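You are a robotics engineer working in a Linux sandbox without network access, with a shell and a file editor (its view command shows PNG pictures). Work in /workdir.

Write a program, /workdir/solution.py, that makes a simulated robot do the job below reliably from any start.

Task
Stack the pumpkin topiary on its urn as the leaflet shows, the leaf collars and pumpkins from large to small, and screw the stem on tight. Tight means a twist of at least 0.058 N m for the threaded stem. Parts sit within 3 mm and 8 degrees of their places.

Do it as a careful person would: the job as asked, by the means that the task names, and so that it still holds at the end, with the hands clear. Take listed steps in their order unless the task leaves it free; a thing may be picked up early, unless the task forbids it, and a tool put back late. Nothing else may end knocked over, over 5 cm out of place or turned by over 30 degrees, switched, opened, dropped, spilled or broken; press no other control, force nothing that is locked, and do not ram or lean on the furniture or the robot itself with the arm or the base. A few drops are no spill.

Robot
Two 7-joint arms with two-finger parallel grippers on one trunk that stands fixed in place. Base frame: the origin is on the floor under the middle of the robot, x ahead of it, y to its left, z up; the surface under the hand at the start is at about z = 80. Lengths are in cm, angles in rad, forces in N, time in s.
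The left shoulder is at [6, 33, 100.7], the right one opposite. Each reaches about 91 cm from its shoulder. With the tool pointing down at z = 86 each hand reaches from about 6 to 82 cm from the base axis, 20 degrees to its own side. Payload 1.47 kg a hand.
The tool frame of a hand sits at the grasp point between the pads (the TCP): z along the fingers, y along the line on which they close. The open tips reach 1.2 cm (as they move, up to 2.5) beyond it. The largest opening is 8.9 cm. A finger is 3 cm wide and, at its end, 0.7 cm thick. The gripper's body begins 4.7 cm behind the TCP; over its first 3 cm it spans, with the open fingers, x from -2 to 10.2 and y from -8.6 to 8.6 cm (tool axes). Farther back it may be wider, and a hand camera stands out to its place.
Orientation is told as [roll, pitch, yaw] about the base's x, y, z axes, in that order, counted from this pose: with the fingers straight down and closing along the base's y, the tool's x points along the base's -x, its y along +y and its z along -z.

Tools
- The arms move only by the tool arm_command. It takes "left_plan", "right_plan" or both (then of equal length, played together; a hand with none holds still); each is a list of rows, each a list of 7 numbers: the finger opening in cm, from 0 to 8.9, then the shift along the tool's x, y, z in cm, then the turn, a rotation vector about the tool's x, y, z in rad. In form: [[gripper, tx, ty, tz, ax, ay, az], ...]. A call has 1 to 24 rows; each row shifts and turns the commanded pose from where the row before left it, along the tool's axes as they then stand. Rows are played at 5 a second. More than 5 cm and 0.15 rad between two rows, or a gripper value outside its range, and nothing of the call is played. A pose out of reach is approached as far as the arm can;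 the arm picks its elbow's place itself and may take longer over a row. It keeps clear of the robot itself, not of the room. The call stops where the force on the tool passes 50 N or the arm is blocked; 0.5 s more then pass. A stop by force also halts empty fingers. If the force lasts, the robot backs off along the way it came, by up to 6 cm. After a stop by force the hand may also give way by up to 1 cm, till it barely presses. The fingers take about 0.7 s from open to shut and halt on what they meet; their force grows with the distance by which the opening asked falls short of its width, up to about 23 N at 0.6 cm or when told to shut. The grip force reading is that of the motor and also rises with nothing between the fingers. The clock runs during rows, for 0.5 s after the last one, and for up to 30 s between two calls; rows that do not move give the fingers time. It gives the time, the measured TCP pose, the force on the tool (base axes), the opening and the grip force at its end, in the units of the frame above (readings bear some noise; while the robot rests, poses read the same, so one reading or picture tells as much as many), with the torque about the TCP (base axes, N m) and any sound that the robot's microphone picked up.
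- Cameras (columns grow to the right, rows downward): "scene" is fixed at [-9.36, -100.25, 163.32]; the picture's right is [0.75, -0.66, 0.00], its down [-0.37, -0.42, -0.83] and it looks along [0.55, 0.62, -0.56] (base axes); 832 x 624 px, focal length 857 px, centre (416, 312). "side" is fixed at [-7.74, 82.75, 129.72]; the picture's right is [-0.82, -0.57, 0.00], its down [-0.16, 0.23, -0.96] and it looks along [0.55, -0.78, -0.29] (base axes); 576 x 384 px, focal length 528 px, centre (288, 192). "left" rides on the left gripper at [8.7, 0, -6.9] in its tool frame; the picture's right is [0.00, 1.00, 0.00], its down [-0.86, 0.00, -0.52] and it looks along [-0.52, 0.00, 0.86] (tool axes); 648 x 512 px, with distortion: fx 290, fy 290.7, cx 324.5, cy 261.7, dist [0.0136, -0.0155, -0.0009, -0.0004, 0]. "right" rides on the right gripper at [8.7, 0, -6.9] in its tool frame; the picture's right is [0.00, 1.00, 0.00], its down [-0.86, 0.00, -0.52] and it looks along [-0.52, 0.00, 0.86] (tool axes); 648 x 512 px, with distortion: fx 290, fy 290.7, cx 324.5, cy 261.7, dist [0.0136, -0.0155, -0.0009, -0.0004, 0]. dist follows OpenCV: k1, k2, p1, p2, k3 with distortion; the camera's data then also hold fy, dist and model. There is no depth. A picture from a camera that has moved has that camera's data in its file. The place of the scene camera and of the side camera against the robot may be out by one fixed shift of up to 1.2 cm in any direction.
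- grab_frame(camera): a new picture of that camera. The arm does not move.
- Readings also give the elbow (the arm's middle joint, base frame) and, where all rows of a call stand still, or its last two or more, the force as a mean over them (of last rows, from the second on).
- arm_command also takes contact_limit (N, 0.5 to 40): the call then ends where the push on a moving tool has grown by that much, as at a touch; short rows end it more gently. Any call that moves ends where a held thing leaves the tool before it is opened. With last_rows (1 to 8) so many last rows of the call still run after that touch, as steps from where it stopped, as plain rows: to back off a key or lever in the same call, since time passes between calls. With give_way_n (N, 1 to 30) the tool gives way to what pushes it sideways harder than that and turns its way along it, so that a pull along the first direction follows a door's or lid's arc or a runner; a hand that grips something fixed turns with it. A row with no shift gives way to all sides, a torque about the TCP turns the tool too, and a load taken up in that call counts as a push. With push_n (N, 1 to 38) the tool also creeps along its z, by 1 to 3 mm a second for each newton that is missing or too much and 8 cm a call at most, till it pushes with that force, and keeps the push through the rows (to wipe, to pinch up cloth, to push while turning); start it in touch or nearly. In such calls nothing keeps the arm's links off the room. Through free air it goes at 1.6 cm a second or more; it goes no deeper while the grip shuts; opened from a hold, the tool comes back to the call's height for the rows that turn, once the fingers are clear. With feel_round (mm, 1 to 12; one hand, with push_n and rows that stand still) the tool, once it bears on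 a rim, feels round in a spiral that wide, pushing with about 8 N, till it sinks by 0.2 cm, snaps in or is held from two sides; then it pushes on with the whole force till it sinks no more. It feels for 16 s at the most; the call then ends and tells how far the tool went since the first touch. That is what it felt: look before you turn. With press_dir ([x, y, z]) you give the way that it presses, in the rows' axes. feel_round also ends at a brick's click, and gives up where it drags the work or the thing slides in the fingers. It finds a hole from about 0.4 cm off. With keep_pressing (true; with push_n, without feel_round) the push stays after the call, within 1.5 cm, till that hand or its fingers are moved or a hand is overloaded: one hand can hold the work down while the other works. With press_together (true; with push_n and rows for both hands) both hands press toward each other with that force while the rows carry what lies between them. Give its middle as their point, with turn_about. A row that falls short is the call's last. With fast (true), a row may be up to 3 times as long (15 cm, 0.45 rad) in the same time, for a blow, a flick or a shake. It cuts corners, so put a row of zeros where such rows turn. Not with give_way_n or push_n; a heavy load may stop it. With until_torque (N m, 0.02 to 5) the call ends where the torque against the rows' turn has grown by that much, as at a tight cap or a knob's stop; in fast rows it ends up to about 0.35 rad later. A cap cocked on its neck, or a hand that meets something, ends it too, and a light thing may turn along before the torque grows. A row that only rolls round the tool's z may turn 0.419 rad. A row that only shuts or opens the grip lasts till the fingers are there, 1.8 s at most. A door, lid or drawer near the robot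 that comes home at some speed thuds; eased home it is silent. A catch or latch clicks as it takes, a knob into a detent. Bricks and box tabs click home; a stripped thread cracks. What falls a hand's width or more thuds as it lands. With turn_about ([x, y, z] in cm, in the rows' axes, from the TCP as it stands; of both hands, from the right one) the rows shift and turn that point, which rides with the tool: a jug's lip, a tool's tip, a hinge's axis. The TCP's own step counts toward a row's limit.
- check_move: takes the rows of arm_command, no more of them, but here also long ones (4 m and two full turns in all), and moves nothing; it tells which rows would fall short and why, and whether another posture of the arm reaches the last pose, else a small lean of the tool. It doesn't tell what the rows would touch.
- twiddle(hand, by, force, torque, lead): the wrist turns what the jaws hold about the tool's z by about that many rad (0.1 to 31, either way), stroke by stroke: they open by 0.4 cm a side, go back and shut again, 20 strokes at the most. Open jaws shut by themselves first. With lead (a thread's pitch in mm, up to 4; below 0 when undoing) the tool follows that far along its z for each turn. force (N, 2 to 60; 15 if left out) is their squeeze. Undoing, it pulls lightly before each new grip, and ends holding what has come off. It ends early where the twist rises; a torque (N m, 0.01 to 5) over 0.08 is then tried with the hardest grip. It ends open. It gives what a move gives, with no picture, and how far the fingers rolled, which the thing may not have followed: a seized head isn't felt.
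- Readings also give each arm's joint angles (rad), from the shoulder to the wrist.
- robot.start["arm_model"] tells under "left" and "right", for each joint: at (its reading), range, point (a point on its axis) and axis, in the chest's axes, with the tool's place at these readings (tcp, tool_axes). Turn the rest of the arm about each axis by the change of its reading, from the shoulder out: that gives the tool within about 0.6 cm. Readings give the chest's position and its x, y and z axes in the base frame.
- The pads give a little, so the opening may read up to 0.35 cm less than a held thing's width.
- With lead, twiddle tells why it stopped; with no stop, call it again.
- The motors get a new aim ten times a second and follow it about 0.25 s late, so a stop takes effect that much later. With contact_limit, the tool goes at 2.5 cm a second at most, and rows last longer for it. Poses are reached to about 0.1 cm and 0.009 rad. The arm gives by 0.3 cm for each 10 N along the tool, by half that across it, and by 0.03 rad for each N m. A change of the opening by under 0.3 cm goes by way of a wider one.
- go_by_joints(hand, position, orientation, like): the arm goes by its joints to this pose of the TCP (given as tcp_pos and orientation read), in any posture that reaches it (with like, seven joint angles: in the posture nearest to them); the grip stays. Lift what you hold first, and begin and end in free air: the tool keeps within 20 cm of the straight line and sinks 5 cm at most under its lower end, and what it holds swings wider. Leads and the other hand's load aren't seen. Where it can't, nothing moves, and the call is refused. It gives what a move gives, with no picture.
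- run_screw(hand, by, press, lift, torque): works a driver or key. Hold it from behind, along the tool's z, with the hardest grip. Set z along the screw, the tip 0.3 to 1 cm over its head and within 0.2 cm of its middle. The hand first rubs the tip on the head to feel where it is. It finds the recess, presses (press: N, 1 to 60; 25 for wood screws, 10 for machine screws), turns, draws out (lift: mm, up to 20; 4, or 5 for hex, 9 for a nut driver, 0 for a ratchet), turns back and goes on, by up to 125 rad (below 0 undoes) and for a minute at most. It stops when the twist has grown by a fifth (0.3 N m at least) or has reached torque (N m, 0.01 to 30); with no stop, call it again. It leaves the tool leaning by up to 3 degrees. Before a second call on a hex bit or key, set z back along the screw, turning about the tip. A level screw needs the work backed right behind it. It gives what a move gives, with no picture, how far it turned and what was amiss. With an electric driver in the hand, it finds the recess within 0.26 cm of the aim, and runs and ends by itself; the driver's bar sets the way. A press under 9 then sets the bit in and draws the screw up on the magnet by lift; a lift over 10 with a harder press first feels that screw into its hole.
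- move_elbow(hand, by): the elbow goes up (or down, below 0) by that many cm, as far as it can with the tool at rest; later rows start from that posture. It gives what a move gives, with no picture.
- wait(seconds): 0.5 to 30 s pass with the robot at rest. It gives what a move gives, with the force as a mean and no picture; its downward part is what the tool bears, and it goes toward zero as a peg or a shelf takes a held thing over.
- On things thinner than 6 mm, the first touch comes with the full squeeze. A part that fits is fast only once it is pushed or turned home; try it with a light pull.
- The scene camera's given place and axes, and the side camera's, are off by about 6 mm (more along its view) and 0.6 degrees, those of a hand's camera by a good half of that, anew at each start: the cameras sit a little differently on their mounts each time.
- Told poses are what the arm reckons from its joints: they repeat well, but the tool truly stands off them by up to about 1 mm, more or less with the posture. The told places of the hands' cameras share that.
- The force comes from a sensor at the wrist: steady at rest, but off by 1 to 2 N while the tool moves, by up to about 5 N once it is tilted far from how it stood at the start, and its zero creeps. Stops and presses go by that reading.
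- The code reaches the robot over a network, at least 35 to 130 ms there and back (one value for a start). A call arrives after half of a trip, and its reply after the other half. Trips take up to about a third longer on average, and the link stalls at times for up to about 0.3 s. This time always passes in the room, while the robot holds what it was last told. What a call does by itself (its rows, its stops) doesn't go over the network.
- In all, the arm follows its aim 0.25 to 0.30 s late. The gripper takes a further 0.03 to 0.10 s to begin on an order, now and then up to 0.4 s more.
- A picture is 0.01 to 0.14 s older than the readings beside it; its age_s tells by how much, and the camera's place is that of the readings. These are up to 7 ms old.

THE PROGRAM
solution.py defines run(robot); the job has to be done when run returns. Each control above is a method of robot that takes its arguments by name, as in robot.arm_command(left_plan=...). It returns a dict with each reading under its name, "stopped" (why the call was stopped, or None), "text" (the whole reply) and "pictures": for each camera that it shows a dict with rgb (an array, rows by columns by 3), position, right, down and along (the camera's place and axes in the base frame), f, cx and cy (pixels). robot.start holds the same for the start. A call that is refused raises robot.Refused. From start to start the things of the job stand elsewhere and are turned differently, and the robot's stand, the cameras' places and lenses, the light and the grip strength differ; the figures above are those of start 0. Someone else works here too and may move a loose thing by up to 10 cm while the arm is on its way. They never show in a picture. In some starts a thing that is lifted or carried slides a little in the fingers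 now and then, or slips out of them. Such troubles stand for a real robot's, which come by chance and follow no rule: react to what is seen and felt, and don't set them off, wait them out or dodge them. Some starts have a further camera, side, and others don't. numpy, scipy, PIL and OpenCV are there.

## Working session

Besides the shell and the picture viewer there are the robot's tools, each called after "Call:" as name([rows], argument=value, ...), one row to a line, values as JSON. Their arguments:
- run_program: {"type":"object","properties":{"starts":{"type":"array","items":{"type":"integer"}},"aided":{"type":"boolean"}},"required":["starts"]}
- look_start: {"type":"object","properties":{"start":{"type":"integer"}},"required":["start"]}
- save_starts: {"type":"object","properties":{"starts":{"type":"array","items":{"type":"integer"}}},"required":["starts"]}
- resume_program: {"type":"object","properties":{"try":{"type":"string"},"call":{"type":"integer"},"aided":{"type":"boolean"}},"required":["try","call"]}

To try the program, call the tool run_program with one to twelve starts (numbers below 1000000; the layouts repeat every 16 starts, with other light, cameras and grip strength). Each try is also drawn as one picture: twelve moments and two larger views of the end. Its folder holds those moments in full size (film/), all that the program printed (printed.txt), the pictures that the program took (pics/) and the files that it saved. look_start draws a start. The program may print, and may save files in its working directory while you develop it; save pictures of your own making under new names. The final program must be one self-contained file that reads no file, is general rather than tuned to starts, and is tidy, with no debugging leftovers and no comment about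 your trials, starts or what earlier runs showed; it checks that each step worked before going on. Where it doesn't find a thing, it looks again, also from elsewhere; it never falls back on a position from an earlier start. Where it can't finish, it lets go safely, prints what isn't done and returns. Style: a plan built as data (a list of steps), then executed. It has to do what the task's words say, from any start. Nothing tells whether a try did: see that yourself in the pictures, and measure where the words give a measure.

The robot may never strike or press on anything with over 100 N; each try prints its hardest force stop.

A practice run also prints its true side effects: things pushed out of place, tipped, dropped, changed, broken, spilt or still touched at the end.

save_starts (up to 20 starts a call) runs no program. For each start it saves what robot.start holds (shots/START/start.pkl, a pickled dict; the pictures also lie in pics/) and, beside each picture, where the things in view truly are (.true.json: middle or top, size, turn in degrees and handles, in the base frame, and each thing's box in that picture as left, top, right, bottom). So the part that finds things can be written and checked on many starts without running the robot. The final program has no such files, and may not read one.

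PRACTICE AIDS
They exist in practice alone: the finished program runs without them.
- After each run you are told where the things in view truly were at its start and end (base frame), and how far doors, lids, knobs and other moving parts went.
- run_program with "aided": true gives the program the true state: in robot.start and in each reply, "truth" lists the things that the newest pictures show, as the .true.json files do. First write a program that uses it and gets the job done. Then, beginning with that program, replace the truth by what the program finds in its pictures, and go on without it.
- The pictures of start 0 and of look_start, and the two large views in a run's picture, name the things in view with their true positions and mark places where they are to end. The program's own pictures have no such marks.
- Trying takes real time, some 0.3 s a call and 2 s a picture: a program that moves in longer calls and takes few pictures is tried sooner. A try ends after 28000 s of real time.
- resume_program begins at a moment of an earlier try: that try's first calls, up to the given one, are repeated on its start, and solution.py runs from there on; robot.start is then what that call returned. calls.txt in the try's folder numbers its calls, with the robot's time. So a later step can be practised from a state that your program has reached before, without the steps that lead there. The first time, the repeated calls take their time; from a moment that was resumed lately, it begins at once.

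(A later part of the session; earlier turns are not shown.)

Call:
run_program(starts=[224,225,226,227,228,229,230,231,232,233,234,236])

```text
start 224: the program ran to its end; ended at 952 s after 534 calls; force stops 0; side effects: none; picture: runs/065_start224/film.png
truly, at the start (base frame, cm): topiary urn middle [65.2, -15.4, 91.5], turned -13.0 degrees; leaf collar middle [73.6, -47.1, 81.5], turned -179.0 degrees; large topiary pumpkin middle [49.2, -12.4, 82.2], turned -58.0 degrees; leaf collar middle [46.5, -28.4, 81.0], turned -119.0 degrees; middle-sized topiary pumpkin middle [65.9, 1.8, 82.8], turned 168.0 degrees; leaf collar middle [54.0, -47.7, 81.7], turned 73.0 degrees; small topiary pumpkin middle [50.2, 13.9, 82.5], turned 78.0 degrees; threaded stem middle [46.2, -4.4, 81.7], turned 113.0 degrees; topiary pumpkin board middle [58.4, 10.9, 80.4], turned -88.0 degrees; topiary collar board middle [61.0, -35.9, 80.4], turned -90.0 degrees; mini pumpkin middle [51.7, 33.0, 83.6], turned 118.0 degrees; middle bench drawer middle [40.7, -14.0, 66.9], slid to 0.0 (shut 0.0, open 36.0); mini pumpkin middle [58.0, 34.5, 83.6], turned -5.0 degrees; wooden crate middle [55.0, 41.0, 85.5], turned 0.0 degrees; tall foam gourd middle [57.0, 41.7, 87.5], turned -76.0 degrees
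truly, at the end (base frame, cm): topiary urn middle [65.2, -15.4, 91.5], turned -14.0 degrees; leaf collar middle [65.2, -15.3, 86.8], turned -128.0 degrees; large topiary pumpkin middle [65.1, -15.4, 89.8], turned -59.0 degrees; leaf collar middle [65.1, -15.4, 92.8], turned -164.0 degrees; middle-sized topiary pumpkin middle [65.2, -15.3, 95.5], turned 151.0 degrees; leaf collar middle [65.1, -15.4, 98.2], turned 107.0 degrees; small topiary pumpkin middle [65.1, -15.4, 100.6], turned 45.0 degrees; threaded stem middle [65.2, -15.4, 103.9], turned 122.0 degrees; tall foam gourd middle [57.0, 41.7, 87.5], turned -76.0 degrees; wooden crate middle [55.0, 41.0, 85.5], turned 0.0 degrees; mini pumpkin middle [51.7, 33.0, 83.6], turned 118.0 degrees; fabric maple leaf middle [51.5, -56.3, 80.0], its own corners [[55.6, -54.9, 80.0], [47.8, -53.9, 80.0], [46.9, -58.3, 80.0], [55.4, -59.4, 80.0]], 100% lying open; mini pumpkin middle [58.0, 34.5, 83.6], turned -5.0 degrees
truly, parts that move: middle bench drawer slides from 0 (shut) to 360 (open) mm: 0 at the start, 0 to 0 on the way, 0 at the end; lantern door turns from 0 (shut) to 120 (open) degrees: 0 at the start, 0 to 0 on the way, 0 at the end
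The topiary is stacked, and its stem held a twist of 0.08 N m.

start 225: the program ran to its end; ended at 851 s after 479 calls; force stops 0; side effects: none; picture: runs/065_start225/film.png
truly, at the start (base frame, cm): topiary urn middle [51.3, -15.2, 91.5], turned -156.0 degrees; leaf collar middle [56.9, -51.1, 81.7], turned 33.0 degrees; large topiary pumpkin middle [62.3, 10.8, 83.1], turned -72.0 degrees; leaf collar middle [64.0, -30.1, 81.7], turned -133.0 degrees; middle-sized topiary pumpkin middle [64.5, -0.2, 82.8], turned 70.0 degrees; leaf collar middle [50.6, -39.4, 81.7], turned 104.0 degrees; small topiary pumpkin middle [76.3, 9.2, 81.6], turned -101.0 degrees; threaded stem middle [54.2, -30.9, 82.6], turned 44.0 degrees; fabric maple leaf middle [56.5, -61.3, 80.0], its own corners [[60.6, -59.9, 80.0], [52.8, -58.9, 80.0], [51.9, -63.3, 80.0], [60.4, -64.4, 80.0]], 100% lying open; fabric maple leaf middle [55.9, -80.8, 80.0], its own corners [[60.2, -80.9, 80.0], [53.3, -77.2, 80.0], [50.9, -81.0, 80.0], [58.5, -85.0, 80.0]], 100% lying open; fabric maple leaf middle [63.2, -70.1, 80.0], its own corners [[63.4, -74.5, 80.0], [66.6, -67.2, 80.0], [62.6, -65.1, 80.0], [59.2, -73.0, 80.0]], 100% lying open; mini pumpkin middle [56.7, 28.0, 83.6], turned 118.0 degrees; topiary collar board middle [61.7, -41.0, 80.4], turned -94.0 degrees
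truly, at the end (base frame, cm): topiary urn middle [51.3, -15.2, 91.5], turned -157.0 degrees; leaf collar middle [51.4, -15.2, 86.8], turned 77.0 degrees; large topiary pumpkin middle [51.3, -15.2, 89.8], turned -133.0 degrees; leaf collar middle [51.3, -15.2, 92.8], turned -104.0 degrees; middle-sized topiary pumpkin middle [51.4, -15.2, 95.5], turned 83.0 degrees; leaf collar middle [51.3, -15.3, 98.2], turned 131.0 degrees; small topiary pumpkin middle [51.3, -15.3, 100.6], turned -120.0 degrees; threaded stem middle [51.3, -15.2, 103.9], turned 37.0 degrees; tall foam gourd middle [62.0, 36.7, 87.5], turned -76.0 degrees; wooden crate middle [60.0, 36.0, 85.5], turned 0.0 degrees; mini pumpkin middle [56.7, 28.0, 83.6], turned 118.0 degrees
truly, parts that move: middle bench drawer slides from 0 (shut) to 360 (open) mm: 0 at the start, 0 to 0 on the way, 0 at the end; lantern door turns from 0 (shut) to 120 (open) degrees: 0 at the start, 0 to 0 on the way, 0 at the end
The topiary is stacked, and its stem held a twist of 0.08 N m.

start 226: the program ran to its end; ended at 1158 s after 652 calls; force stops 0; side effects: none; picture: runs/065_start226/film.png
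truly, at the start (base frame, cm): topiary urn middle [54.9, -14.8, 91.5], turned -149.0 degrees; leaf collar middle [65.8, -53.2, 81.5], turned 140.0 degrees; large topiary pumpkin middle [69.5, -4.2, 82.7], turned -4.0 degrees; leaf collar middle [55.6, -32.1, 81.7], turned 12.0 degrees; middle-sized topiary pumpkin middle [81.8, 15.2, 81.9], turned 176.0 degrees; leaf collar middle [52.8, -54.3, 81.5], turned 76.0 degrees; small topiary pumpkin middle [62.5, 13.4, 82.5], turned 97.0 degrees; threaded stem middle [52.8, -0.8, 80.9], turned -90.0 degrees; mini pumpkin middle [56.7, 28.0, 83.6], turned 118.0 degrees; wooden crate middle [60.0, 36.0, 85.5], turned 0.0 degrees; tall foam gourd middle [62.0, 36.7, 87.5], turned -76.0 degrees; mini pumpkin middle [63.0, 29.5, 83.6], turned -5.0 degrees; middle bench drawer middle [45.7, -19.0, 66.9], slid to 0.0 (shut 0.0, open 36.0)
truly, at the end (base frame, cm): topiary urn middle [55.0, -14.8, 91.5], turned -149.0 degrees; leaf collar middle [54.9, -14.7, 86.8], turned 170.0 degrees; large topiary pumpkin middle [55.0, -14.7, 89.8], turned 68.0 degrees; leaf collar middle [55.0, -14.7, 92.8], turned 41.0 degrees; middle-sized topiary pumpkin middle [54.9, -14.8, 95.5], turned 144.0 degrees; leaf collar middle [54.9, -14.7, 98.2], turned 171.0 degrees; small topiary pumpkin middle [55.0, -14.7, 100.6], turned 78.0 degrees; threaded stem middle [55.0, -14.8, 103.9], turned 9.0 degrees
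truly, parts that move: middle bench drawer slides from 0 (shut) to 360 (open) mm: 0 at the start, 0 to 0 on the way, 0 at the end; right bench drawer slides from 0 (shut) to 360 (open) mm: 0 at the start, 0 to 0 on the way, 0 at the end; lantern door turns from 0 (shut) to 120 (open) degrees: 0 at the start, 0 to 0 on the way, 0 at the end; left bench drawer slides from 0 (shut) to 360 (open) mm: 0 at the start, 0 to 0 on the way, 0 at the end
Trouble with the large pumpkin: the large pumpkin is no longer there
The topiary is stacked, and its stem held a twist of 0.13 N m.

start 227: the program ran to its end; ended at 877 s after 495 calls; force stops 0; side effects: none; picture: runs/065_start227/film.png
truly, at the start (base frame, cm): topiary urn middle [70.2, -13.7, 91.5], turned 180.0 degrees; leaf collar middle [75.2, -42.2, 81.7], turned 111.0 degrees; large topiary pumpkin middle [56.0, -15.0, 82.2], turned -37.0 degrees; leaf collar middle [68.7, -24.1, 80.8], turned -81.0 degrees; middle-sized topiary pumpkin middle [48.6, 4.1, 81.9], turned 161.0 degrees; leaf collar middle [58.4, -51.1, 81.7], turned -168.0 degrees; small topiary pumpkin middle [57.0, -25.2, 81.6], turned -130.0 degrees; threaded stem middle [65.1, -36.1, 82.6], turned -19.0 degrees; fabric maple leaf middle [61.5, -61.3, 80.0], its own corners [[65.6, -59.9, 80.0], [57.8, -58.9, 80.0], [56.9, -63.3, 80.0], [65.4, -64.4, 80.0]], 100% lying open; topiary pumpkin board middle [66.5, 6.6, 80.4], turned -95.0 degrees
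truly, at the end (base frame, cm): topiary urn middle [70.2, -13.7, 91.5], turned 179.0 degrees; leaf collar middle [70.1, -13.7, 86.8], turned 140.0 degrees; large topiary pumpkin middle [70.1, -13.7, 89.8], turned -52.0 degrees; leaf collar middle [70.2, -13.7, 92.8], turned -53.0 degrees; middle-sized topiary pumpkin middle [70.2, -13.7, 95.5], turned 144.0 degrees; leaf collar middle [70.2, -13.6, 98.2], turned -127.0 degrees; small topiary pumpkin middle [70.2, -13.6, 100.6], turned -133.0 degrees; threaded stem middle [70.2, -13.7, 103.9], turned 5.0 degrees
truly, parts that move: middle bench drawer slides from 0 (shut) to 360 (open) mm: 0 at the start, 0 to 0 on the way, 0 at the end; lantern door turns from 0 (shut) to 120 (open) degrees: 0 at the start, 0 to 0 on the way, 0 at the end; left bench drawer slides from 0 (shut) to 360 (open) mm: 0 at the start, 0 to 0 on the way, 0 at the end; right bench drawer slides from 0 (shut) to 360 (open) mm: 0 at the start, 0 to 0 on the way, 0 at the end
The topiary is stacked, and its stem held a twist of 0.12 N m.

start 228: the program ran to its end; ended at 1033 s after 576 calls; force stops 0; side effects: none; picture: runs/065_start228/film.png
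truly, at the start (base frame, cm): topiary urn middle [56.9, -15.9, 91.5], turned 88.0 degrees; leaf collar middle [59.1, -33.4, 81.7], turned -59.0 degrees; large topiary pumpkin middle [44.8, -2.8, 82.2], turned -175.0 degrees; leaf collar middle [46.6, -30.0, 81.5], turned -69.0 degrees; middle-sized topiary pumpkin middle [71.8, 12.7, 82.3], turned -122.0 degrees; leaf collar middle [53.6, -54.1, 81.7], turned -101.0 degrees; small topiary pumpkin middle [46.5, -19.9, 81.6], turned -143.0 degrees; threaded stem middle [68.5, -18.8, 81.7], turned 117.0 degrees; mini pumpkin middle [51.7, 28.0, 83.6], turned 118.0 degrees; topiary pumpkin board middle [60.5, 8.0, 80.4], turned -88.0 degrees; mini pumpkin middle [58.0, 29.5, 83.6], turned -5.0 degrees; wooden crate middle [55.0, 36.0, 85.5], turned 0.0 degrees; tall foam gourd middle [57.0, 36.7, 87.5], turned -76.0 degrees
truly, at the end (base frame, cm): topiary urn middle [57.2, -15.8, 91.5], turned 84.0 degrees; leaf collar middle [57.2, -15.8, 86.8], turned -63.0 degrees; large topiary pumpkin middle [57.2, -15.9, 89.8], turned 151.0 degrees; leaf collar middle [57.1, -15.9, 92.8], turned -55.0 degrees; middle-sized topiary pumpkin middle [57.2, -15.8, 95.5], turned -148.0 degrees; leaf collar middle [57.2, -15.9, 98.2], turned -17.0 degrees; small topiary pumpkin middle [57.2, -15.9, 100.6], turned -149.0 degrees; threaded stem middle [57.2, -15.8, 103.9], turned 174.0 degrees; tall foam gourd middle [57.0, 36.7, 87.5], turned -76.0 degrees; wooden crate middle [55.0, 36.0, 85.5], turned 0.0 degrees; mini pumpkin middle [58.0, 29.5, 83.6], turned -5.0 degrees
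truly, parts that move: lantern door turns from 0 (shut) to 120 (open) degrees: 0 at the start, 0 to 0 on the way, 0 at the end; middle bench drawer slides from 0 (shut) to 360 (open) mm: 0 at the start, 0 to 0 on the way, 0 at the end; right bench drawer slides from 0 (shut) to 360 (open) mm: 0 at the start, 0 to 0 on the way, 0 at the end
Trouble with the stem: the stem is not in the fingers
The topiary is stacked, and its stem held a twist of 0.10 N m.

start 229: the program ran to its end; ended at 895 s after 498 calls; force stops 0; side effects: none; picture: runs/065_start229/film.png
truly, at the start (base frame, cm): topiary urn middle [48.5, -12.6, 91.5], turned 34.0 degrees; leaf collar middle [61.3, -50.7, 81.7], turned -22.0 degrees; large topiary pumpkin middle [47.8, 13.1, 83.1], turned -20.0 degrees; leaf collar middle [63.0, -21.9, 80.8], turned 9.0 degrees; middle-sized topiary pumpkin middle [66.3, -10.1, 81.9], turned -8.0 degrees; leaf collar middle [48.4, -42.3, 81.7], turned 97.0 degrees; small topiary pumpkin middle [44.2, -0.9, 82.1], turned 62.0 degrees; threaded stem middle [58.0, -41.3, 82.6], turned -12.0 degrees; mini pumpkin middle [51.7, 28.0, 83.6], turned 118.0 degrees; topiary pumpkin board middle [57.5, 6.8, 80.4], turned -81.0 degrees; mini pumpkin middle [58.0, 29.5, 83.6], turned -5.0 degrees; wooden crate middle [55.0, 36.0, 85.5], turned 0.0 degrees; tall foam gourd middle [57.0, 36.7, 87.5], turned -76.0 degrees
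truly, at the end (base frame, cm): topiary urn middle [48.5, -12.5, 91.5], turned 32.0 degrees; leaf collar middle [48.4, -12.5, 86.8], turned 20.0 degrees; large topiary pumpkin middle [48.5, -12.4, 89.8], turned -67.0 degrees; leaf collar middle [48.4, -12.5, 92.8], turned 37.0 degrees; middle-sized topiary pumpkin middle [48.6, -12.5, 95.5], turned 17.0 degrees; leaf collar middle [48.6, -12.5, 98.2], turned 147.0 degrees; small topiary pumpkin middle [48.5, -12.4, 100.6], turned 40.0 degrees; threaded stem middle [48.5, -12.5, 103.9], turned 10.0 degrees; tall foam gourd middle [57.0, 36.7, 87.5], turned -76.0 degrees; wooden crate middle [55.0, 36.0, 85.5], turned 0.0 degrees; mini pumpkin middle [51.7, 28.0, 83.6], turned 118.0 degrees; fabric maple leaf middle [51.5, -61.3, 80.0], its own corners [[55.6, -59.9, 80.0], [47.8, -58.9, 80.0], [46.9, -63.3, 80.0], [55.4, -64.4, 80.0]], 100% lying open; topiary collar board middle [58.7, -42.1, 80.4], turned -95.0 degrees; mini pumpkin middle [58.0, 29.5, 83.6], turned -5.0 degrees
truly, parts that move: lantern door turns from 0 (shut) to 120 (open) degrees: 0 at the start, 0 to 0 on the way, 0 at the end; middle bench drawer slides from 0 (shut) to 360 (open) mm: 0 at the start, 0 to 0 on the way, 0 at the end; left bench drawer slides from 0 (shut) to 360 (open) mm: 0 at the start, 0 to 0 on the way, 0 at the end
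The topiary is stacked, and its stem held a twist of 0.10 N m.

start 230: the program ran to its end; ended at 945 s after 527 calls; force stops 0; side effects: none; picture: runs/065_start230/film.png
truly, at the start (base frame, cm): topiary urn middle [65.8, -14.0, 91.5], turned -89.0 degrees; leaf collar middle [63.2, -52.0, 81.5], turned 49.0 degrees; large topiary pumpkin middle [54.8, -21.0, 82.2], turned -50.0 degrees; leaf collar middle [61.8, -35.8, 81.7], turned -22.0 degrees; middle-sized topiary pumpkin middle [58.3, 10.6, 82.8], turned 12.0 degrees; leaf collar middle [46.8, -53.6, 81.1], turned -143.0 degrees; small topiary pumpkin middle [45.2, -6.4, 81.6], turned -41.0 degrees; threaded stem middle [51.2, -38.9, 82.6], turned 169.0 degrees; mini pumpkin middle [51.7, 28.0, 83.6], turned 118.0 degrees; topiary pumpkin board middle [59.2, 4.2, 80.4], turned -101.0 degrees; mini pumpkin middle [58.0, 29.5, 83.6], turned -5.0 degrees; wooden crate middle [55.0, 36.0, 85.5], turned 0.0 degrees; tall foam gourd middle [57.0, 36.7, 87.5], turned -76.0 degrees; topiary collar board middle [57.9, -39.3, 80.4], turned -88.0 degrees; middle bench drawer middle [40.7, -19.0, 66.9], slid to 0.0 (shut 0.0, open 36.0)
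truly, at the end (base frame, cm): topiary urn middle [65.8, -14.0, 91.5], turned -90.0 degrees; leaf collar middle [65.8, -13.9, 86.8], turned 77.0 degrees; large topiary pumpkin middle [65.8, -13.9, 89.8], turned -66.0 degrees; leaf collar middle [65.9, -14.0, 92.8], turned -7.0 degrees; middle-sized topiary pumpkin middle [65.9, -13.9, 95.5], turned -6.0 degrees; leaf collar middle [65.9, -14.0, 98.2], turned -96.0 degrees; small topiary pumpkin middle [65.9, -13.9, 100.6], turned -60.0 degrees; threaded stem middle [65.8, -14.0, 103.9], turned 178.0 degrees; tall foam gourd middle [57.0, 36.7, 87.5], turned -76.0 degrees; wooden crate middle [55.0, 36.0, 85.5], turned 0.0 degrees; mini pumpkin middle [51.7, 28.0, 83.6], turned 118.0 degrees; mini pumpkin middle [58.0, 29.5, 83.6], turned -5.0 degrees
truly, parts that move: middle bench drawer slides from 0 (shut) to 360 (open) mm: 0 at the start, 0 to 0 on the way, 0 at the end; lantern door turns from 0 (shut) to 120 (open) degrees: 0 at the start, 0 to 0 on the way, 0 at the end; right bench drawer slides from 0 (shut) to 360 (open) mm: 0 at the start, 0 to 0 on the way, 0 at the end
The topiary is stacked, and its stem held a twist of 0.10 N m.

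start 231: the program ran to its end; ended at 1015 s after 565 calls; force stops 0; side effects: none; picture: runs/065_start231/film.png
truly, at the start (base frame, cm): topiary urn middle [66.7, -2.6, 91.5], turned -174.0 degrees; leaf collar middle [68.7, -36.8, 81.7], turned -170.0 degrees; large topiary pumpkin middle [55.5, 6.5, 82.2], turned -82.0 degrees; leaf collar middle [70.8, -16.4, 81.7], turned 166.0 degrees; middle-sized topiary pumpkin middle [55.1, 15.7, 81.9], turned -92.0 degrees; leaf collar middle [55.9, -39.1, 81.5], turned -117.0 degrees; small topiary pumpkin middle [72.8, 15.1, 82.5], turned 8.0 degrees; threaded stem middle [76.2, 4.0, 81.7], turned -134.0 degrees
truly, at the end (base frame, cm): topiary urn middle [67.0, -2.5, 91.5], turned 179.0 degrees; leaf collar middle [66.9, -2.5, 86.8], turned -144.0 degrees; large topiary pumpkin middle [66.9, -2.5, 89.8], turned -132.0 degrees; leaf collar middle [66.9, -2.5, 92.8], turned 159.0 degrees; middle-sized topiary pumpkin middle [66.9, -2.5, 95.5], turned -115.0 degrees; leaf collar middle [67.0, -2.5, 98.2], turned 97.0 degrees; small topiary pumpkin middle [67.0, -2.6, 100.6], turned -17.0 degrees; threaded stem middle [67.0, -2.5, 103.9], turned -54.0 degrees
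truly, parts that move: middle bench drawer slides from 0 (shut) to 360 (open) mm: 0 at the start, 0 to 0 on the way, 0 at the end; right bench drawer slides from 0 (shut) to 360 (open) mm: 0 at the start, 0 to 0 on the way, 0 at the end; lantern door turns from 0 (shut) to 120 (open) degrees: 0 at the start, 0 to 0 on the way, 0 at the end
Trouble with the small pumpkin: the small pumpkin is no longer there
The topiary is stacked, and its stem held a twist of 0.14 N m.

start 232: the program ran to its end; ended at 948 s after 539 calls; force stops 0; side effects: none; picture: runs/065_start232/film.png
truly, at the start (base frame, cm): topiary urn middle [63.9, -10.7, 91.5], turned -96.0 degrees; leaf collar middle [76.9, -36.4, 81.2], turned -123.0 degrees; large topiary pumpkin middle [51.0, -6.9, 82.2], turned 40.0 degrees; leaf collar middle [50.9, 4.0, 80.8], turned -6.0 degrees; middle-sized topiary pumpkin middle [72.7, 5.4, 82.8], turned -58.0 degrees; leaf collar middle [59.5, -30.9, 81.7], turned 106.0 degrees; small topiary pumpkin middle [65.5, 9.8, 82.5], turned -138.0 degrees; threaded stem middle [61.9, -44.4, 81.7], turned 179.0 degrees; mini pumpkin middle [56.7, 38.0, 83.6], turned 118.0 degrees; topiary pumpkin board middle [65.2, 15.2, 80.4], turned -96.0 degrees; topiary collar board middle [64.0, -30.0, 80.4], turned -91.0 degrees; mini pumpkin middle [63.0, 39.5, 83.6], turned -5.0 degrees; wooden crate middle [60.0, 46.0, 85.5], turned 0.0 degrees; tall foam gourd middle [62.0, 46.7, 87.5], turned -76.0 degrees; fabric maple leaf middle [56.5, -51.3, 80.0], its own corners [[60.6, -49.9, 80.0], [52.8, -48.9, 80.0], [51.9, -53.3, 80.0], [60.4, -54.4, 80.0]], 100% lying open; middle bench drawer middle [45.7, -9.0, 66.9], slid to 0.0 (shut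 0.0, open 36.0)
truly, at the end (base frame, cm): topiary urn middle [63.8, -10.7, 91.5], turned -97.0 degrees; leaf collar middle [63.8, -10.7, 86.8], turned 22.0 degrees; large topiary pumpkin middle [63.9, -10.7, 89.8], turned 9.0 degrees; leaf collar middle [63.9, -10.7, 92.8], turned -3.0 degrees; middle-sized topiary pumpkin middle [63.8, -10.7, 95.5], turned -74.0 degrees; leaf collar middle [63.9, -10.7, 98.2], turned 118.0 degrees; small topiary pumpkin middle [63.9, -10.7, 100.6], turned -142.0 degrees; threaded stem middle [63.8, -10.7, 103.9], turned -149.0 degrees; mini pumpkin middle [56.7, 38.0, 83.6], turned 118.0 degrees; wooden crate middle [60.0, 46.0, 85.5], turned 0.0 degrees; tall foam gourd middle [62.0, 46.7, 87.5], turned -76.0 degrees
truly, parts that move: middle bench drawer slides from 0 (shut) to 360 (open) mm: 0 at the start, 0 to 0 on the way, 0 at the end; lantern door turns from 0 (shut) to 120 (open) degrees: 0 at the start, 0 to 0 on the way, 0 at the end
The topiary is stacked, and its stem held a twist of 0.09 N m.

start 233: the program ran to its end; ended at 996 s after 559 calls; force stops 0; side effects: none; picture: runs/065_start233/film.png
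truly, at the start (base frame, cm): topiary urn middle [60.3, -21.8, 91.5], turned -88.0 degrees; leaf collar middle [56.1, -58.2, 81.2], turned 132.0 degrees; large topiary pumpkin middle [49.0, 10.1, 82.7], turned -6.0 degrees; leaf collar middle [47.5, -14.0, 80.8], turned 84.0 degrees; middle-sized topiary pumpkin middle [60.5, 3.0, 82.8], turned -101.0 degrees; leaf collar middle [44.8, -33.2, 81.4], turned 60.0 degrees; small topiary pumpkin middle [45.8, -22.9, 81.6], turned -115.0 degrees; threaded stem middle [69.0, -18.3, 81.7], turned -60.0 degrees; topiary collar board middle [55.4, -43.8, 80.4], turned -102.0 degrees; mini pumpkin middle [51.7, 23.0, 83.6], turned 118.0 degrees
truly, at the end (base frame, cm): topiary urn middle [60.2, -21.6, 91.5], turned -91.0 degrees; leaf collar middle [60.3, -21.7, 86.8], turned 157.0 degrees; large topiary pumpkin middle [60.1, -21.6, 89.8], turned -96.0 degrees; leaf collar middle [60.2, -21.6, 92.8], turned 49.0 degrees; middle-sized topiary pumpkin middle [60.1, -21.6, 95.5], turned -106.0 degrees; leaf collar middle [60.1, -21.6, 98.2], turned -24.0 degrees; small topiary pumpkin middle [60.1, -21.6, 100.6], turned -122.0 degrees; threaded stem middle [60.2, -21.6, 103.9], turned -13.0 degrees; tall foam gourd middle [57.0, 31.7, 87.5], turned -76.0 degrees; wooden crate middle [55.0, 31.0, 85.5], turned 0.0 degrees; topiary collar board middle [55.4, -43.8, 80.4], turned -102.0 degrees; mini pumpkin middle [51.7, 23.0, 83.6], turned 118.0 degrees
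truly, parts that move: lantern door turns from 0 (shut) to 120 (open) degrees: 0 at the start, 0 to 0 on the way, 0 at the end; middle bench drawer slides from 0 (shut) to 360 (open) mm: 0 at the start, 0 to 0 on the way, 0 at the end; right bench drawer slides from 0 (shut) to 360 (open) mm: 0 at the start, 0 to 0 on the way, 0 at the end; left bench drawer slides from 0 (shut) to 360 (open) mm: 0 at the start, 0 to 0 on the way, 0 at the end
The topiary is stacked, and its stem held a twist of 0.11 N m.

start 234: the program ran to its end; ended at 962 s after 544 calls; force stops 0; side effects: none; picture: runs/065_start234/film.png
truly, at the start (base frame, cm): topiary urn middle [58.2, -16.8, 91.5], turned 64.0 degrees; leaf collar middle [65.3, -51.4, 81.7], turned 101.0 degrees; large topiary pumpkin middle [54.4, 14.1, 83.1], turned -152.0 degrees; leaf collar middle [44.8, -31.9, 81.4], turned -7.0 degrees; middle-sized topiary pumpkin middle [60.3, -2.4, 82.8], turned -107.0 degrees; leaf collar middle [44.8, -22.3, 80.8], turned 164.0 degrees; small topiary pumpkin middle [45.4, -4.3, 81.6], turned -132.0 degrees; threaded stem middle [47.6, -55.8, 80.9], turned 167.0 degrees; mini pumpkin middle [51.7, 28.0, 83.6], turned 118.0 degrees; topiary pumpkin board middle [60.7, 6.5, 80.4], turned -91.0 degrees; mini pumpkin middle [58.0, 29.5, 83.6], turned -5.0 degrees; wooden crate middle [55.0, 36.0, 85.5], turned 0.0 degrees; tall foam gourd middle [57.0, 36.7, 87.5], turned -76.0 degrees
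truly, at the end (base frame, cm): topiary urn middle [58.2, -16.5, 91.5], turned 59.0 degrees; leaf collar middle [58.2, -16.4, 86.8], turned 126.0 degrees; large topiary pumpkin middle [58.2, -16.4, 89.8], turned 158.0 degrees; leaf collar middle [58.2, -16.4, 92.8], turned 143.0 degrees; middle-sized topiary pumpkin middle [58.2, -16.4, 95.5], turned -128.0 degrees; leaf collar middle [58.3, -16.4, 98.2], turned 156.0 degrees; small topiary pumpkin middle [58.2, -16.4, 100.6], turned -168.0 degrees; threaded stem middle [58.2, -16.5, 103.9], turned 17.0 degrees; tall foam gourd middle [57.0, 36.7, 87.5], turned -76.0 degrees; wooden crate middle [55.0, 36.0, 85.5], turned 0.0 degrees; mini pumpkin middle [51.7, 28.0, 83.6], turned 118.0 degrees; topiary collar board middle [57.7, -40.8, 80.4], turned -88.0 degrees; fabric maple leaf middle [51.5, -61.3, 80.0], its own corners [[55.6, -59.9, 80.0], [47.8, -58.9, 80.0], [46.9, -63.3, 80.0], [55.4, -64.4, 80.0]], 100% lying open; mini pumpkin middle [58.0, 29.5, 83.6], turned -5.0 degrees
truly, parts that move: lantern door turns from 0 (shut) to 120 (open) degrees: 0 at the start, 0 to 0 on the way, 0 at the end; middle bench drawer slides from 0 (shut) to 360 (open) mm: 0 at the start, 0 to 0 on the way, 0 at the end
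The topiary is stacked, and its stem held a twist of 0.09 N m.

start 236: the program ran to its end; ended at 1059 s after 587 calls; force stops 0; side effects: none; picture: runs/065_start236/film.png
truly, at the start (base frame, cm): topiary urn middle [67.5, 1.9, 91.5], turned 79.0 degrees; leaf collar middle [71.2, -40.2, 81.3], turned -81.0 degrees; large topiary pumpkin middle [54.3, 27.8, 83.1], turned -178.0 degrees; leaf collar middle [49.1, -20.6, 81.1], turned -9.0 degrees; middle-sized topiary pumpkin middle [49.8, -2.1, 81.9], turned -38.0 degrees; leaf collar middle [51.6, -39.9, 81.4], turned -55.0 degrees; small topiary pumpkin middle [60.2, 14.3, 82.5], turned -157.0 degrees; threaded stem middle [58.1, -7.1, 81.7], turned 145.0 degrees
truly, at the end (base frame, cm): topiary urn middle [67.5, 2.0, 91.5], turned 77.0 degrees; leaf collar middle [67.6, 2.0, 86.8], turned 16.0 degrees; large topiary pumpkin middle [67.6, 2.1, 89.8], turned 150.0 degrees; leaf collar middle [67.5, 2.0, 92.8], turned -77.0 degrees; middle-sized topiary pumpkin middle [67.5, 2.0, 95.5], turned -71.0 degrees; leaf collar middle [67.6, 2.0, 98.2], turned -32.0 degrees; small topiary pumpkin middle [67.5, 2.0, 100.6], turned -162.0 degrees; threaded stem middle [67.5, 2.0, 103.9], turned 135.0 degrees; wooden crate middle [60.0, 51.0, 85.5], turned 0.0 degrees; tall foam gourd middle [62.0, 51.7, 87.5], turned -76.0 degrees
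truly, parts that move: lantern door turns from 0 (shut) to 120 (open) degrees: 0 at the start, 0 to 0 on the way, 0 at the end; middle bench drawer slides from 0 (shut) to 360 (open) mm: 0 at the start, 0 to 0 on the way, 0 at the end; left bench drawer slides from 0 (shut) to 360 (open) mm: 0 at the start, 0 to 0 on the way, 0 at the end
The topiary is stacked, and its stem held a twist of 0.10 N m.
```

View /workdir/runs/065_start228/film.png

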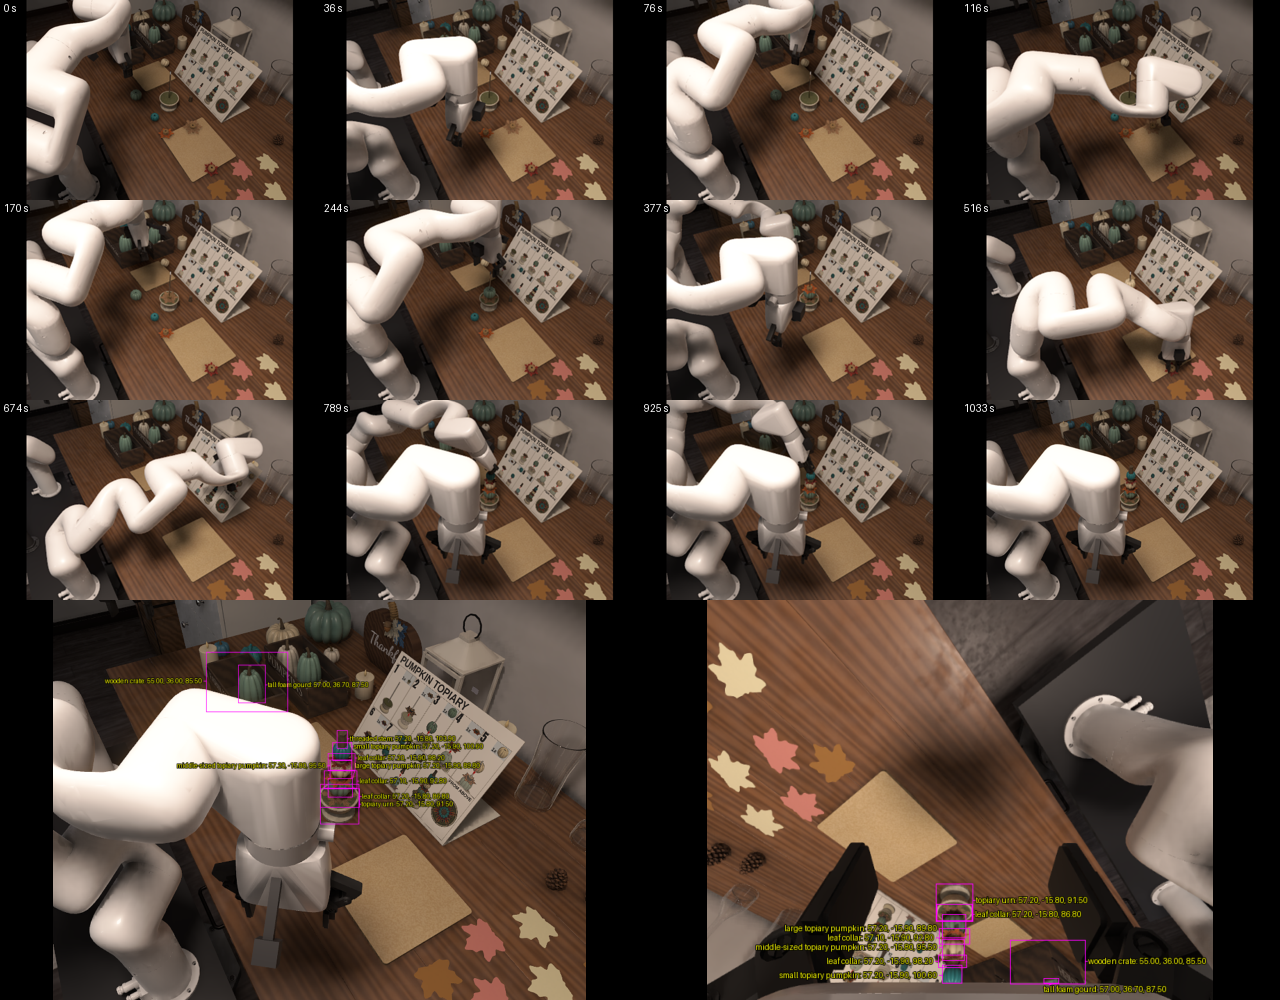

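```bash
cd /workdir; ls runs/065_start228/film runs/065_start228/pics | head -40; awk '{print $1,$2,$4}' runs/065_start228/calls.txt | sed -n '300,420p' | awk '{printf "%s:%s ", $1, substr($3,1,2)}'
```

```text
runs/065_start228/film:
00_0s.png
01_36s.png
02_76s.png
03_116s.png
04_170s.png
05_244s.png
06_377s.png
07_516s.png
08_674s.png
09_789s.png
10_925s.png
11_1033s.png

runs/065_start228/pics:
000_left.json
000_left.png
000_right.json
000_right.png
000_scene.json
000_scene.png
000_side.json
000_side.png
014_left.json
014_left.png
018_left.json
018_left.png
027_left.json
027_left.png
038_right.json
038_right.png
041_right.json
041_right.png
045_right.json
045_right.png
054_right.json
054_right.png
059_right.json
059_right.png
064_right.json
300:ar 301:ar 302:ar 303:ar 304:ar 305:ar 306:ar 307:go 308:gr 309:ar 310:gr 311:ar 312:gr 313:go 314:go 315:go 316:gr 317:ar 318:gr 319:ar 320:gr 321:ar 322:go 323:gr 324:ar 325:ar 326:ar 327:ar 328:ar 329:go 330:go 331:go 332:gr 333:ar 334:ar 335:ar 336:ar 337:ar 338:ar 339:ar 340:ar 341:ar 342:go 343:gr 344:ar 345:gr 346:ar 347:gr 348:go 349:go 350:go 351:go 352:go 353:gr 354:ar 355:gr 356:ar 357:gr 358:ar 359:go 360:go 361:go 362:go 363:gr 364:ar 365:ar 366:ar 367:ar 368:ar 369:ar 370:go 371:go 372:go 373:go 374:gr 375:ar 376:gr 377:ar 378:gr 379:go 380:go 381:go 382:go 383:go 384:go 385:gr 386:ar 387:gr 388:ar 389:gr 390:ar 391:go 392:gr 393:ar 394:ar 395:ar 396:ar 397:ar 398:go 399:go 400:go 401:go 402:go 403:go 404:gr 405:ar 406:ar 407:ar 408:ar 409:ar 410:ar 411:ar 412:ar 413:ar 414:ar 415:ar 416:ar 417:ar 418:ar 419:ar 420:ar 
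```

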